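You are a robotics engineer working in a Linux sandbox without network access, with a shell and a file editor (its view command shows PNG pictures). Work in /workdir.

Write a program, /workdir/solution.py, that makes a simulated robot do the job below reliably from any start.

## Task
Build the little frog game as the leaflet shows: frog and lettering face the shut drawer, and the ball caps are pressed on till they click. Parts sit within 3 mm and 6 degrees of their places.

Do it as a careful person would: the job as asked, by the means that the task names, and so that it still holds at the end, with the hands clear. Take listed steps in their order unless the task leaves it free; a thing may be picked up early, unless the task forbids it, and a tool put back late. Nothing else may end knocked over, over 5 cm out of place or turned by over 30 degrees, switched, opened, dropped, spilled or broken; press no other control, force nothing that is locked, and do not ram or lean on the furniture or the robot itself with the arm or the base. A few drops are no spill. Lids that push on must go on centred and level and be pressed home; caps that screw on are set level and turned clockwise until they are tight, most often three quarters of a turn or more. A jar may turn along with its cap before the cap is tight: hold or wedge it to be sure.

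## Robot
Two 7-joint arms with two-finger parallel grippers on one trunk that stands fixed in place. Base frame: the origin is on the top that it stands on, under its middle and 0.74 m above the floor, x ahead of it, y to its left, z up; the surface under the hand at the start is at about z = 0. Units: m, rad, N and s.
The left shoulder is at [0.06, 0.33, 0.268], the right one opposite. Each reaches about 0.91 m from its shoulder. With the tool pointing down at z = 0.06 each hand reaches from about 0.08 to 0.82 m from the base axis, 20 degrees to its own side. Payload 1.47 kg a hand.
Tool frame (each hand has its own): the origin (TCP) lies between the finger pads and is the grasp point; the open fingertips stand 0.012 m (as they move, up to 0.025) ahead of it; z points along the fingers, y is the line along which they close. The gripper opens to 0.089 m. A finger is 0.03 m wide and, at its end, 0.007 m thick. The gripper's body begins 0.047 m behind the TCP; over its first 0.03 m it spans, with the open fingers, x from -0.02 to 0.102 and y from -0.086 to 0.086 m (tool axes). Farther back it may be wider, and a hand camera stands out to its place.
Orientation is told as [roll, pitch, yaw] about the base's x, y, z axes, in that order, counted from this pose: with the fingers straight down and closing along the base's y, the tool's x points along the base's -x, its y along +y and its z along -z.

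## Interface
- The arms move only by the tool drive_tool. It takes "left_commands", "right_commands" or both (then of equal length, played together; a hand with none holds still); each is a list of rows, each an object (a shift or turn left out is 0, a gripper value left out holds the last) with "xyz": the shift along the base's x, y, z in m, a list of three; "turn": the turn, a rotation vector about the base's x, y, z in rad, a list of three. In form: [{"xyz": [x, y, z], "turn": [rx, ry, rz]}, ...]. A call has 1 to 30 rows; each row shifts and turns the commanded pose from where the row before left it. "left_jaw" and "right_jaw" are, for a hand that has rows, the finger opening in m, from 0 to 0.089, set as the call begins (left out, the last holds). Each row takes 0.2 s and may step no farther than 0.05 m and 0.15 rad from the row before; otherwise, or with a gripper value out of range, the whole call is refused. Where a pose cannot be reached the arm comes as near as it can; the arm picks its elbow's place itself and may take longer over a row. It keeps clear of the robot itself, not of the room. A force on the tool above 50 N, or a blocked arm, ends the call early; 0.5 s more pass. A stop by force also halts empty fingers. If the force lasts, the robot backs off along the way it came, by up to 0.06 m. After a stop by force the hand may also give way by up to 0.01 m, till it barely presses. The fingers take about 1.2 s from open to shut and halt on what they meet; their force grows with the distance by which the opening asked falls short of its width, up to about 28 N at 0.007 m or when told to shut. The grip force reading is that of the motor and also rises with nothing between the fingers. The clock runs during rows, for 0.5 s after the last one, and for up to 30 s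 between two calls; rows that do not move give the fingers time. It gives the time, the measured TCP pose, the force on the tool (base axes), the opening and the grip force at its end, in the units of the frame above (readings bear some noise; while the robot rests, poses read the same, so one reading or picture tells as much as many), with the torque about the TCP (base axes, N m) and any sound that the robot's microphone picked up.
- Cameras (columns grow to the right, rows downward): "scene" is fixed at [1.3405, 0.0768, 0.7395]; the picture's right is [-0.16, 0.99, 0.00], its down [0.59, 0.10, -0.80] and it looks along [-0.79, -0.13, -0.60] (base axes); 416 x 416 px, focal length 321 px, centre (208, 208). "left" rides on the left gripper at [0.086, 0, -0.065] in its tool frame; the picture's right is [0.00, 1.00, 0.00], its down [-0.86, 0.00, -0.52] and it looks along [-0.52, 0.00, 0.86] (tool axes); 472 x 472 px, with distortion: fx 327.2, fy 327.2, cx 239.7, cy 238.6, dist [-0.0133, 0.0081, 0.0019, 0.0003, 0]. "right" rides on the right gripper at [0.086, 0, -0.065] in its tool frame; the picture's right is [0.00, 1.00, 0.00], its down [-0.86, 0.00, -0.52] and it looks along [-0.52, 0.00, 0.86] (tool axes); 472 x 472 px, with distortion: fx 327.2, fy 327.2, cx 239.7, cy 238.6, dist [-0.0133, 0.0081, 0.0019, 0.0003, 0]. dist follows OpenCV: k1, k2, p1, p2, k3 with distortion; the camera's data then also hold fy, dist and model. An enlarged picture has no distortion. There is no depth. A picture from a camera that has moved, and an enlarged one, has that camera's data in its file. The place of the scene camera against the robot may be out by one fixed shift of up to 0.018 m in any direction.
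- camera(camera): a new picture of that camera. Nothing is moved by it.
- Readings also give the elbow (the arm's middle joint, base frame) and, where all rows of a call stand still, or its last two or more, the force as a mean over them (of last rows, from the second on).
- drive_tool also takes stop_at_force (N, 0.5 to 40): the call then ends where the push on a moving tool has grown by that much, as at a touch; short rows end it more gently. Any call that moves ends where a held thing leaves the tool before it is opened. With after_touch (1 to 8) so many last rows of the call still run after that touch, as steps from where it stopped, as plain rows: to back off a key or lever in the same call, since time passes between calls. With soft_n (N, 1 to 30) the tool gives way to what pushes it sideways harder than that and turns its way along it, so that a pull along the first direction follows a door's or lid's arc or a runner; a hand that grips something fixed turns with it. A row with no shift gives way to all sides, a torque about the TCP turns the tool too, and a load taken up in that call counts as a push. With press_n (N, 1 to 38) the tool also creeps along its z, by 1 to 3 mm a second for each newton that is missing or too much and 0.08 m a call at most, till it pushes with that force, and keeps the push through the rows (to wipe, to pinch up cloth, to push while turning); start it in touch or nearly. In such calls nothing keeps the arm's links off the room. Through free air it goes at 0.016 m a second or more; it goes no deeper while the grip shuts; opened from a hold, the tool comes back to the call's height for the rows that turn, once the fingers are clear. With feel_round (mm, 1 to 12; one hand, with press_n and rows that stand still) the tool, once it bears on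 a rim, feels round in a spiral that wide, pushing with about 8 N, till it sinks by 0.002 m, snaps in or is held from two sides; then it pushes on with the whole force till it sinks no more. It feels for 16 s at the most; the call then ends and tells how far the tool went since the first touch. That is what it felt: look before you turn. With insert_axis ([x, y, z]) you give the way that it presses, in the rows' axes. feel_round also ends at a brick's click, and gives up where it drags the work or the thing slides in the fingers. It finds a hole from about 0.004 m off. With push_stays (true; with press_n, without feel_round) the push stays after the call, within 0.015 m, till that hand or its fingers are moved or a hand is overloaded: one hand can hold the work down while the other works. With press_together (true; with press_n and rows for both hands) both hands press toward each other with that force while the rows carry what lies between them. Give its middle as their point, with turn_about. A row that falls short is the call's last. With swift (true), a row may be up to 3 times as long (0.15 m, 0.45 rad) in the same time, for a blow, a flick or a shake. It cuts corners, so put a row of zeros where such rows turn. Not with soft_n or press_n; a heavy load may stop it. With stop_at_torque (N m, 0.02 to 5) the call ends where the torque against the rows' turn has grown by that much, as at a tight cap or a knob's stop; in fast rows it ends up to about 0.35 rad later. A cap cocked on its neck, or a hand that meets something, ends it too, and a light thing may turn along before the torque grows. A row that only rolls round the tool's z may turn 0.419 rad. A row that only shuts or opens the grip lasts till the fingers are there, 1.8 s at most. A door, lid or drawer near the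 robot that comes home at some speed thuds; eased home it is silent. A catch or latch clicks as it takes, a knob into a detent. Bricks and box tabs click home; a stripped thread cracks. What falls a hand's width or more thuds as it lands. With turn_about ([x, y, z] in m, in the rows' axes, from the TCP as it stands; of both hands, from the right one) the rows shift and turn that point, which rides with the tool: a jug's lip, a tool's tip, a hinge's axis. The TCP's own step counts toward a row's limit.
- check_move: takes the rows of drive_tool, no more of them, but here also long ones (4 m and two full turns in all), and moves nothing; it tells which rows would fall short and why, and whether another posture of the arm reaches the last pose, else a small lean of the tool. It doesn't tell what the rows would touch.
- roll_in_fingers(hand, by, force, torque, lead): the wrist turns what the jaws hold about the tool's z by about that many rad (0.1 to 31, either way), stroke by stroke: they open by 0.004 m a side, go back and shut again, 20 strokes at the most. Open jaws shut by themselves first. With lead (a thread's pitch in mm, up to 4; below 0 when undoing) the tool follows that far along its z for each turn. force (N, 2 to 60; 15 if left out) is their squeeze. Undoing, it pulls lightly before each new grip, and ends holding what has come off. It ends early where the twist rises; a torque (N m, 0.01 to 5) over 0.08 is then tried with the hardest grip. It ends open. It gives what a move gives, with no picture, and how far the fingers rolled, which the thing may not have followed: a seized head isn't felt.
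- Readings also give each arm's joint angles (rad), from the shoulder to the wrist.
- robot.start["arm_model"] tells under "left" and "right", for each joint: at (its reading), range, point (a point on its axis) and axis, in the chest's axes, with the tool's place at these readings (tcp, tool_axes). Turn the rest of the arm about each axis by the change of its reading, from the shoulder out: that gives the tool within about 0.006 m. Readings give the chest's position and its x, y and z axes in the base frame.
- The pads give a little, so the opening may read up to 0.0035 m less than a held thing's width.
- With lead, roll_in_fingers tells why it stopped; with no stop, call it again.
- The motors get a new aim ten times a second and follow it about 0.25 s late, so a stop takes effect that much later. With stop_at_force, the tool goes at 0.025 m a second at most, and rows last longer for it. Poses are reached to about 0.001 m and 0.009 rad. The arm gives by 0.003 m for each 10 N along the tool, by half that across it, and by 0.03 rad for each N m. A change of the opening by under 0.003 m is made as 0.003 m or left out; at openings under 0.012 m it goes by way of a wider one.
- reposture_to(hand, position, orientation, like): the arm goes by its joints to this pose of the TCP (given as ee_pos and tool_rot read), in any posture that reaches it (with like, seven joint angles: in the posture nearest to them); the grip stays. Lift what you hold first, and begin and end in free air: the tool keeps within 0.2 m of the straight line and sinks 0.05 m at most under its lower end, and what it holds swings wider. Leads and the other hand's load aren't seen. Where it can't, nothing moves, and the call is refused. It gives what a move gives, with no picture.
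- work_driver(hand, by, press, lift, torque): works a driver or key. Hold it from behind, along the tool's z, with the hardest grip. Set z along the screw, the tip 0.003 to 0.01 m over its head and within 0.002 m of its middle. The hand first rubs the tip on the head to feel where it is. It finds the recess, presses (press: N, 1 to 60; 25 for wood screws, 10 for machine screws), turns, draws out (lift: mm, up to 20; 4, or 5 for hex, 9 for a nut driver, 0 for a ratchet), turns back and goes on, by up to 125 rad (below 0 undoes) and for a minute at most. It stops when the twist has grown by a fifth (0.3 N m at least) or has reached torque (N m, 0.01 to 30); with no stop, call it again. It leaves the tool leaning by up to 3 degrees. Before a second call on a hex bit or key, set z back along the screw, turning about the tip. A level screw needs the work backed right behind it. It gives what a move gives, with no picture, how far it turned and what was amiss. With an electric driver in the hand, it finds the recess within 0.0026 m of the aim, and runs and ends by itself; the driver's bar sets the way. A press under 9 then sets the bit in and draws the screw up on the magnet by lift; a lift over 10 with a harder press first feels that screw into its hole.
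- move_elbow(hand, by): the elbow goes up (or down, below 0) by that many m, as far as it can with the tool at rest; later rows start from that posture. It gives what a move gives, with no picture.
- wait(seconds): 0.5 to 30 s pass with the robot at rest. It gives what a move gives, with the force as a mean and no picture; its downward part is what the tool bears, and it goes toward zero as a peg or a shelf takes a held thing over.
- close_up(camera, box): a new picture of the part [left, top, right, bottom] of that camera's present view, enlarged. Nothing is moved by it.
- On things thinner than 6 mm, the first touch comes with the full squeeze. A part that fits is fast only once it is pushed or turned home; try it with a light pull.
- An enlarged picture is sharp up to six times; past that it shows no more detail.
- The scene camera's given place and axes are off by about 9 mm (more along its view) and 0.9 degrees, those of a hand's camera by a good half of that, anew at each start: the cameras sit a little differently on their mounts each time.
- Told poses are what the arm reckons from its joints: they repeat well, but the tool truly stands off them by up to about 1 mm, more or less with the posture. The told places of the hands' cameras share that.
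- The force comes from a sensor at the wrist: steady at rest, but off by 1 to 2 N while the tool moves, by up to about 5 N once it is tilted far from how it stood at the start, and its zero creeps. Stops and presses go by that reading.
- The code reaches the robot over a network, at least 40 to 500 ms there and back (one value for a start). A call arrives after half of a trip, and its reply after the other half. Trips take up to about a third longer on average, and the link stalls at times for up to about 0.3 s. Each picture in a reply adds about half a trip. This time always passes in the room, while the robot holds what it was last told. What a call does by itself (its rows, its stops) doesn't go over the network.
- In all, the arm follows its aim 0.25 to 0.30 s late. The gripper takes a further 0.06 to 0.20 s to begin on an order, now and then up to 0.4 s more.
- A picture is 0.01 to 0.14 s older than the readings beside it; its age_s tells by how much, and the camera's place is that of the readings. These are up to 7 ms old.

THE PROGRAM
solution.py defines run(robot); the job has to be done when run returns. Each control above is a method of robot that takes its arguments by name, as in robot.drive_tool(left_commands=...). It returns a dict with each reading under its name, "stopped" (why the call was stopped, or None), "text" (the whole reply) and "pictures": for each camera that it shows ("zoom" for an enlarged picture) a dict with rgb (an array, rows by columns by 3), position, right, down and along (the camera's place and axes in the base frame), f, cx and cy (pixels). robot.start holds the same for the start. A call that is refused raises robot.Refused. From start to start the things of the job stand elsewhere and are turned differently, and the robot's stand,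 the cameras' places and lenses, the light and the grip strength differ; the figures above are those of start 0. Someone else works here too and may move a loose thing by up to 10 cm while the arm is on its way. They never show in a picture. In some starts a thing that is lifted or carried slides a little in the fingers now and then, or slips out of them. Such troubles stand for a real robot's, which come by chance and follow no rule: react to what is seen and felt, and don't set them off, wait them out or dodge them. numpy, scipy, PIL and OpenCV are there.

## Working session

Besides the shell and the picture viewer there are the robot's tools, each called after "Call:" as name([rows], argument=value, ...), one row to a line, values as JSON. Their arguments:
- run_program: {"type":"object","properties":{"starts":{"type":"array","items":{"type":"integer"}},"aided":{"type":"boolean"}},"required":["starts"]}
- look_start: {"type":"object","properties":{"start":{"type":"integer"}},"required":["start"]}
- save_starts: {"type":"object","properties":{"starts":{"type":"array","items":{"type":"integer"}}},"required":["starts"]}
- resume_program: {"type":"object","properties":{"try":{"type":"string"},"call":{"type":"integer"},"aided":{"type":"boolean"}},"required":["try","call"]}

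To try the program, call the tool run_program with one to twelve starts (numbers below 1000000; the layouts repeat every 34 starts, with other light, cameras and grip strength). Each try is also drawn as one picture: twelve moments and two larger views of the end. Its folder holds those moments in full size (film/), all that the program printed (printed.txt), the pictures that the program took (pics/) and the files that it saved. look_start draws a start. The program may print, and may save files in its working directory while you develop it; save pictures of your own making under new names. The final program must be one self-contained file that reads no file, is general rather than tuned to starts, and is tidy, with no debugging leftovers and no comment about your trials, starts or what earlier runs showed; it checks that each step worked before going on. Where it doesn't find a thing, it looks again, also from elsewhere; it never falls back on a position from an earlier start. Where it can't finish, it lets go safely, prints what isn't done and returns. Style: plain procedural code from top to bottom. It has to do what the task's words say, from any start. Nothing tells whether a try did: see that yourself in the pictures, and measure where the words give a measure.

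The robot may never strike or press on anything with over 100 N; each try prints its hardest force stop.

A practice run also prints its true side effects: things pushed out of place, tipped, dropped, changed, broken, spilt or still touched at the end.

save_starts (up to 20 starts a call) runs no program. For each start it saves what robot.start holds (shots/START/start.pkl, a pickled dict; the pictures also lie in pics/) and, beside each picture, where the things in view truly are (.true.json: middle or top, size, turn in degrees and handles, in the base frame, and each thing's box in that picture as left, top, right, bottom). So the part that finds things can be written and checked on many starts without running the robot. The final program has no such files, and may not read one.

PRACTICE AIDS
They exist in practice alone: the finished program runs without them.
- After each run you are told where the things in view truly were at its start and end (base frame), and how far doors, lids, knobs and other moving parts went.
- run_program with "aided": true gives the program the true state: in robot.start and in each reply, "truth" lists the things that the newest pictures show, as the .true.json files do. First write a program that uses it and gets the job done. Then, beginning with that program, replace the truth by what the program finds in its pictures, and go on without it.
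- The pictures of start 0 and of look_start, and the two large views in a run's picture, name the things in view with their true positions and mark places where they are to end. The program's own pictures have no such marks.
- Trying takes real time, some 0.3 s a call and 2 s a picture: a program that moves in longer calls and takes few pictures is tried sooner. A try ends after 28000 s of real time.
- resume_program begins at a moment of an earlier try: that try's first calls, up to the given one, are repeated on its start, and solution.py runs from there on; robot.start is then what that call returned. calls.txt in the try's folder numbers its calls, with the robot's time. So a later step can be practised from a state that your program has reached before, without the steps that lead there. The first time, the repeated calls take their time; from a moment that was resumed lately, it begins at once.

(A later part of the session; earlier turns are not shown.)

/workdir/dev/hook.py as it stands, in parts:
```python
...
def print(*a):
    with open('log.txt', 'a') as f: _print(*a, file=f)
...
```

```bash
cd /workdir; cmp solution.py runs/055_start547/solution.py && echo "solution.py is the file that ran"; cat > /tmp/m.py <<'E'
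import numpy as np
# case, back, side, side, frog, post, bridge, post, bridge, wheel, drawer, cap, cap : x y z yaw (mm, deg), true end state
D={536:"402 -121 89 140;339 -197 124 140;485 -191 107 -130;318 -51 107 -130;402 -121 91 140;463 -89 72 140;453 -166 75 -40;423 -56 72 140;348 -79 75 -40;444 -72 88 -40;420 -99 27 140;253 -128 186 0;422 -269 186 0",
537:"478 -27 89 42;412 47 124 42;397 -100 107 132;560 46 107 132;478 -28 91 42;502 -92 72 42;426 -71 75 42;541 -57 72 -138;527 20 75 42;522 -75 88 42;499 -47 27 42;493 120 186 0;330 -27 186 0",
538:"470 -102 89 72;376 -71 124 72;438 -205 107 162;504 3 107 162;472 -101 91 72;523 -145 72 -108;448 -165 75 -108;540 -96 72 -107;489 -36 75 -108;531 -121 88 72;498 -109 27 72;341 -176 186 0;408 34 186 0",
539:"462 -109 89 75;366 -83 124 75;433 -214 107 165;489 -3 107 165;462 -109 91 75;517 -151 72 75;442 -174 75 -105;530 -100 72 -105;478 -42 75 -105;524 -125 88 -105;489 -117 27 75;336 -189 186 0;394 23 186 0",
540:"427 -121 89 154;385 -210 124 154;526 -168 107 -116;330 -73 107 -116;428 -120 91 154;479 -74 72 -26;487 -151 75 -25;431 -51 72 155;365 -93 75 -26;455 -63 88 155;440 -96 27 154;285 -163 186 0;483 -258 186 0",
541:"417 -86 89 149;367 -171 124 149;511 -141 107 -121;323 -29 107 -121;417 -84 91 149;472 -44 72 150;474 -122 75 149;427 -17 72 149;357 -52 75 149;450 -30 88 -31;432 -61 27 149;460 -228 186 0;271 -115 186 0",
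542:"509 -40 89 -61;597 7 124 -61;457 55 107 29;563 -136 107 29;509 -41 91 -61;440 -49 72 119;479 20 75 119;465 -94 72 119;545 -99 75 -61;454 -71 88 119;484 -54 27 -61;543 104 186 0;650 -88 186 0",
543:"409 -114 89 146;354 -196 124 146;501 -174 107 -124;319 -53 107 -124;410 -113 91 146;467 -75 72 147;464 -154 75 -34;423 -46 72 147;352 -77 75 -34;446 -61 88 146;425 -90 27 146;445 -258 186 0;262 -136 186 0",
544:"416 -94 89 38;355 -16 124 38;331 -161 107 128;502 -26 107 128;417 -95 91 38;436 -161 72 -142;361 -134 75 -142;476 -128 72 -142;469 -51 75 -142;456 -145 88 38;434 -116 27 38;268 -83 186 0;441 52 186 0",
545:"444 -63 89 51;366 -1 124 51;376 -147 107 141;511 23 107 141;444 -62 91 52;478 -122 72 52;400 -114 75 -128;510 -82 72 -128;484 -8 75 52;494 -102 88 51;467 -79 27 51;434 86 186 0;297 -86 186 0",
546:"388 -96 89 50;312 -32 124 50;318 -179 107 140;458 -12 107 140;389 -96 91 50;420 -156 72 50;343 -146 75 50;454 -117 72 -130;430 -42 75 -130;437 -137 88 50;410 -113 27 50;382 53 186 0;241 -116 186 0",
547:"489 -2 89 54;410 56 124 54;426 -91 107 144;553 87 107 144;490 -2 91 54;526 -60 72 54;448 -56 75 -126;557 -18 72 -126;528 54 75 54;542 -40 88 -126;513 -18 27 54;344 -33 186 0;473 146 186 0"}
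N="back side side frog post bridge post bridge wheel drawer cap cap".split()
P=dict(back=(0,99,124,0,360),side=(109,0,107,90,360),frog=(0,-1,91,0,360),post=(26,-64,72,0,180),bridge=(68,2,75,0,180),wheel=(0,-64,88,0,180),drawer=(0,-28,27,0,360),cap=(110,100,186,0,1e-9))
for s,t in D.items():
    r=np.array([x.split() for x in t.split(';')],float);c=r[0];a=np.radians(c[3]);R=np.array([[np.cos(a),np.sin(a)],[-np.sin(a),np.cos(a)]])
    e=[]
    for n,p in zip(N,r[1:]):
        x,y=R@(p[:2]-c[:2]);q=P[n];m=q[4]
        e.append((np.linalg.norm([abs(x)-q[0],y-q[1],p[2]-q[2]]),abs((p[3]-c[3]-q[3]+m/2)%m-m/2),n))
    w=max(e);print(s,'worst %.1f mm (%s)'%(w[0],w[2]),'worst turn %.0f deg'%max(x[1] for x in e))
E
python /tmp/m.py; sed -n 100,104p runs/055_start543/calls.txt; for d in runs/055_*; do echo $d $(grep -ci "left the tool\|thud" $d/calls.txt $d/printed.txt | tr '\n' ' ' | sed 's/runs[^ ]*\///g'); done; ls runs/055_start543/film
python - <<'E'
from PIL import Image, ImageDraw
import glob
im=Image.new('RGB',(1600,1200))
for i,d in enumerate(sorted(glob.glob('/workdir/runs/055_*'))):
    a=Image.open(d+'/film.png').convert('RGB').crop((760,600,1160,1000)); ImageDraw.Draw(a).text((4,385),d[-3:],fill=(0,255,255))
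    im.paste(a,(i%4*400,i//4*400))
im.save('/tmp/a.png')
E
```

```text
solution.py is the file that ran
536 worst 1.2 mm (cap) worst turn 0 deg
537 worst 2.4 mm (drawer) worst turn 0 deg
538 worst 2.1 mm (drawer) worst turn 1 deg
539 worst 1.4 mm (side) worst turn 0 deg
540 worst 1.6 mm (bridge) worst turn 1 deg
541 worst 1.3 mm (side) worst turn 1 deg
542 worst 1.7 mm (back) worst turn 0 deg
543 worst 1.9 mm (side) worst turn 1 deg
544 worst 1.2 mm (post) worst turn 0 deg
545 worst 2.1 mm (side) worst turn 1 deg
546 worst 1.1 mm (drawer) worst turn 0 deg
547 worst 1.4 mm (drawer) worst turn 0 deg
100 346.3 s drive_tool
101 347.4 s drive_tool
102 350.6 s drive_tool
103 353.0 s drive_tool
104 353.4 s close_up
runs/055_start536 calls.txt:0 printed.txt:0
runs/055_start537 calls.txt:0 printed.txt:0
runs/055_start538 calls.txt:0 printed.txt:0
runs/055_start539 calls.txt:0 printed.txt:0
runs/055_start540 calls.txt:0 printed.txt:0
runs/055_start541 calls.txt:0 printed.txt:0
runs/055_start542 calls.txt:0 printed.txt:0
runs/055_start543 calls.txt:0 printed.txt:0
runs/055_start544 calls.txt:0 printed.txt:0
runs/055_start545 calls.txt:0 printed.txt:0
runs/055_start546 calls.txt:0 printed.txt:0
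runs/055_start547 calls.txt:0 printed.txt:0
00_0s.png
01_35s.png
02_104s.png
03_151s.png
04_189s.png
05_253s.png
06_351s.png
07_442s.png
08_554s.png
09_689s.png
10_901s.png
11_1072s.png
```

View /workdir/runs/055_start547/film.png

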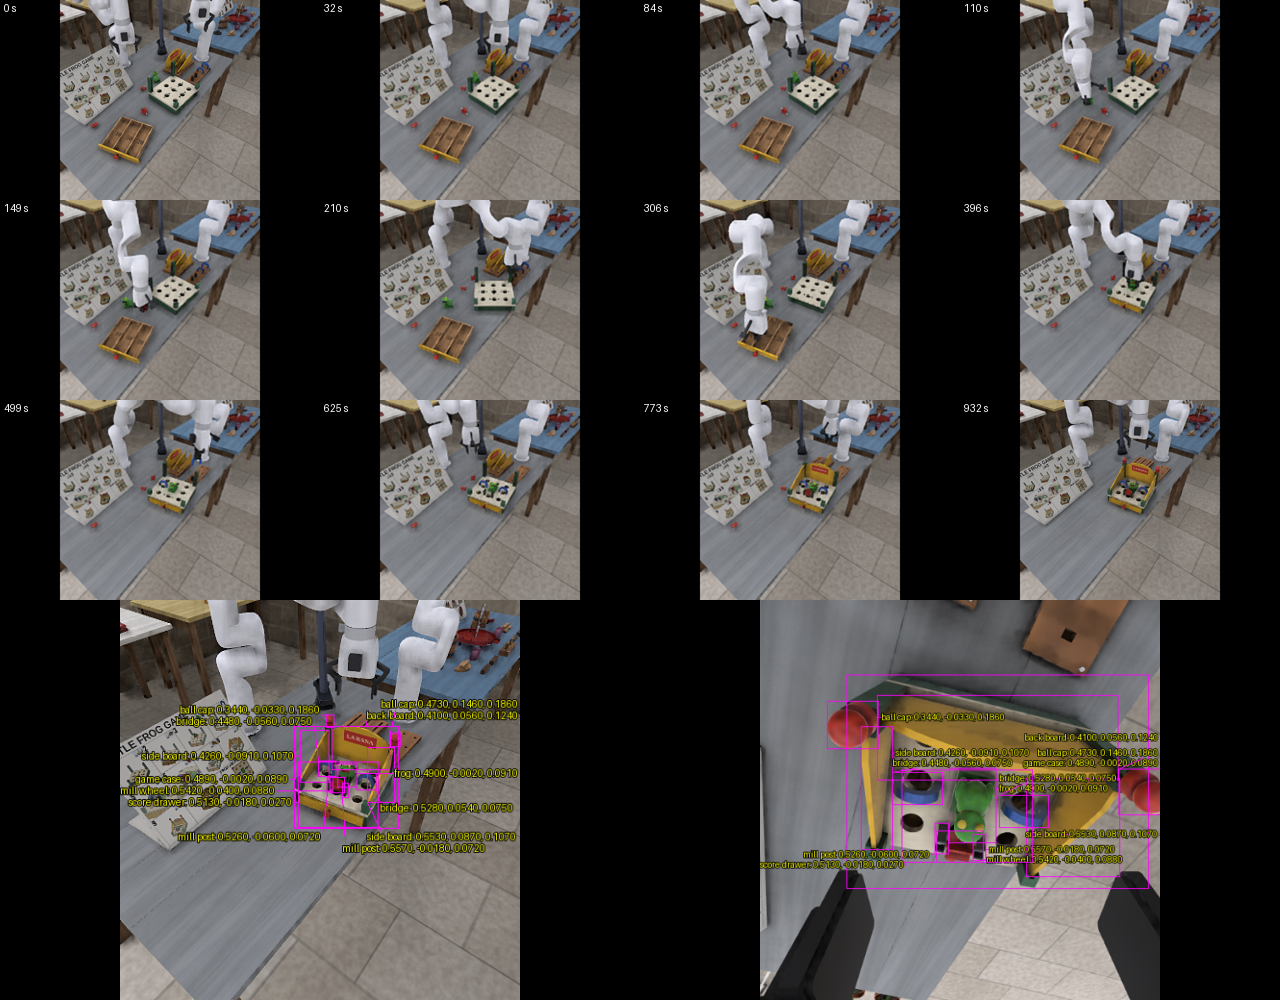

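View /tmp/a.png

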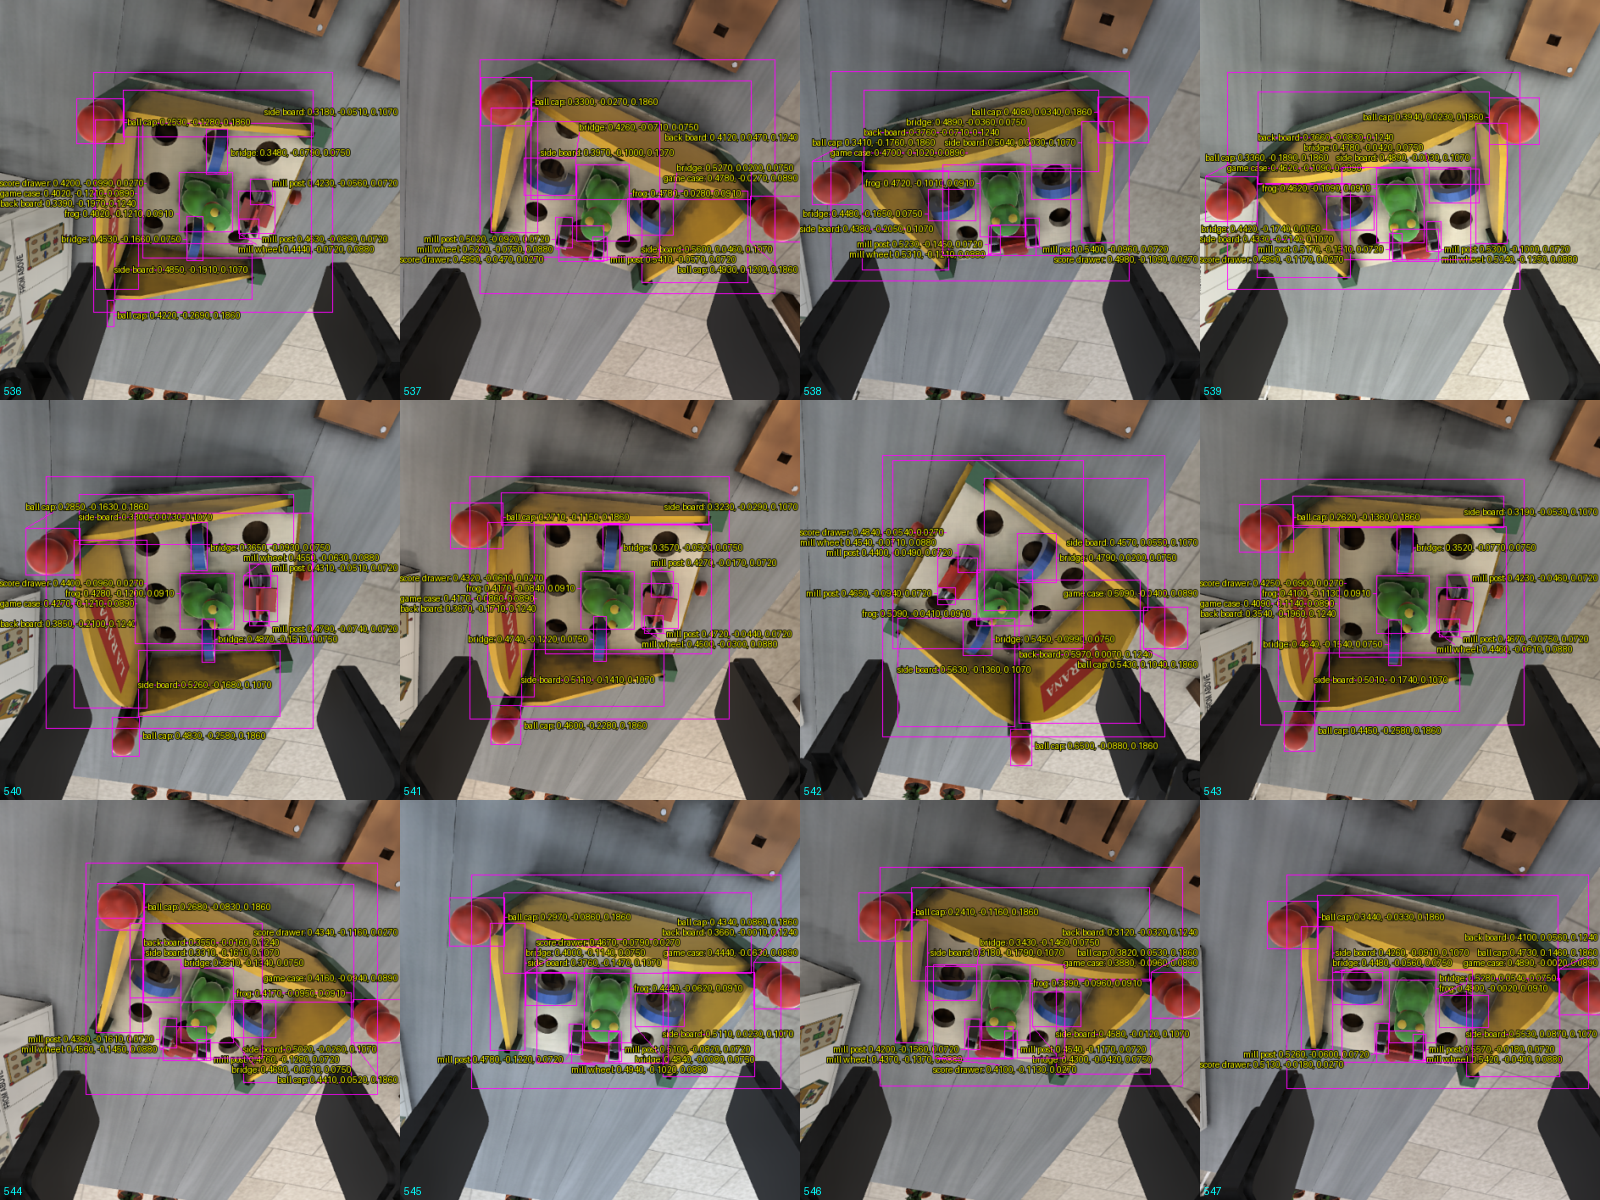

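```bash
cd /workdir && python - <<'E'
import ast,re,collections
s=open('solution.py').read();t=ast.parse(s)
names=collections.Counter(n.id for n in ast.walk(t) if isinstance(n,ast.Name) and isinstance(n.ctx,ast.Load))
defs=[n.name for n in t.body if isinstance(n,(ast.FunctionDef,ast.ClassDef))]+[x.id for n in t.body if isinstance(n,ast.Assign) for g in n.targets for x in ast.walk(g) if isinstance(x,ast.Name)]
print('unused:',[d for d in defs if not names[d] and d!='run'])
print('prints:',[l.strip() for l in s.split('\n') if 'print(' in l])
print('file/debug words:',re.findall(r'(?i)\b(?:open\(|pickle|truth|trace|debug|todo|imwrite|imread|start \d+|run \d+)',s))
E
```

```text
unused: []
prints: ["print(f'Stopped: {trouble}.')", "print('Not done: ' + ', '.join(undone) + '.' if undone else 'The game is built.')"]
file/debug words: []
```

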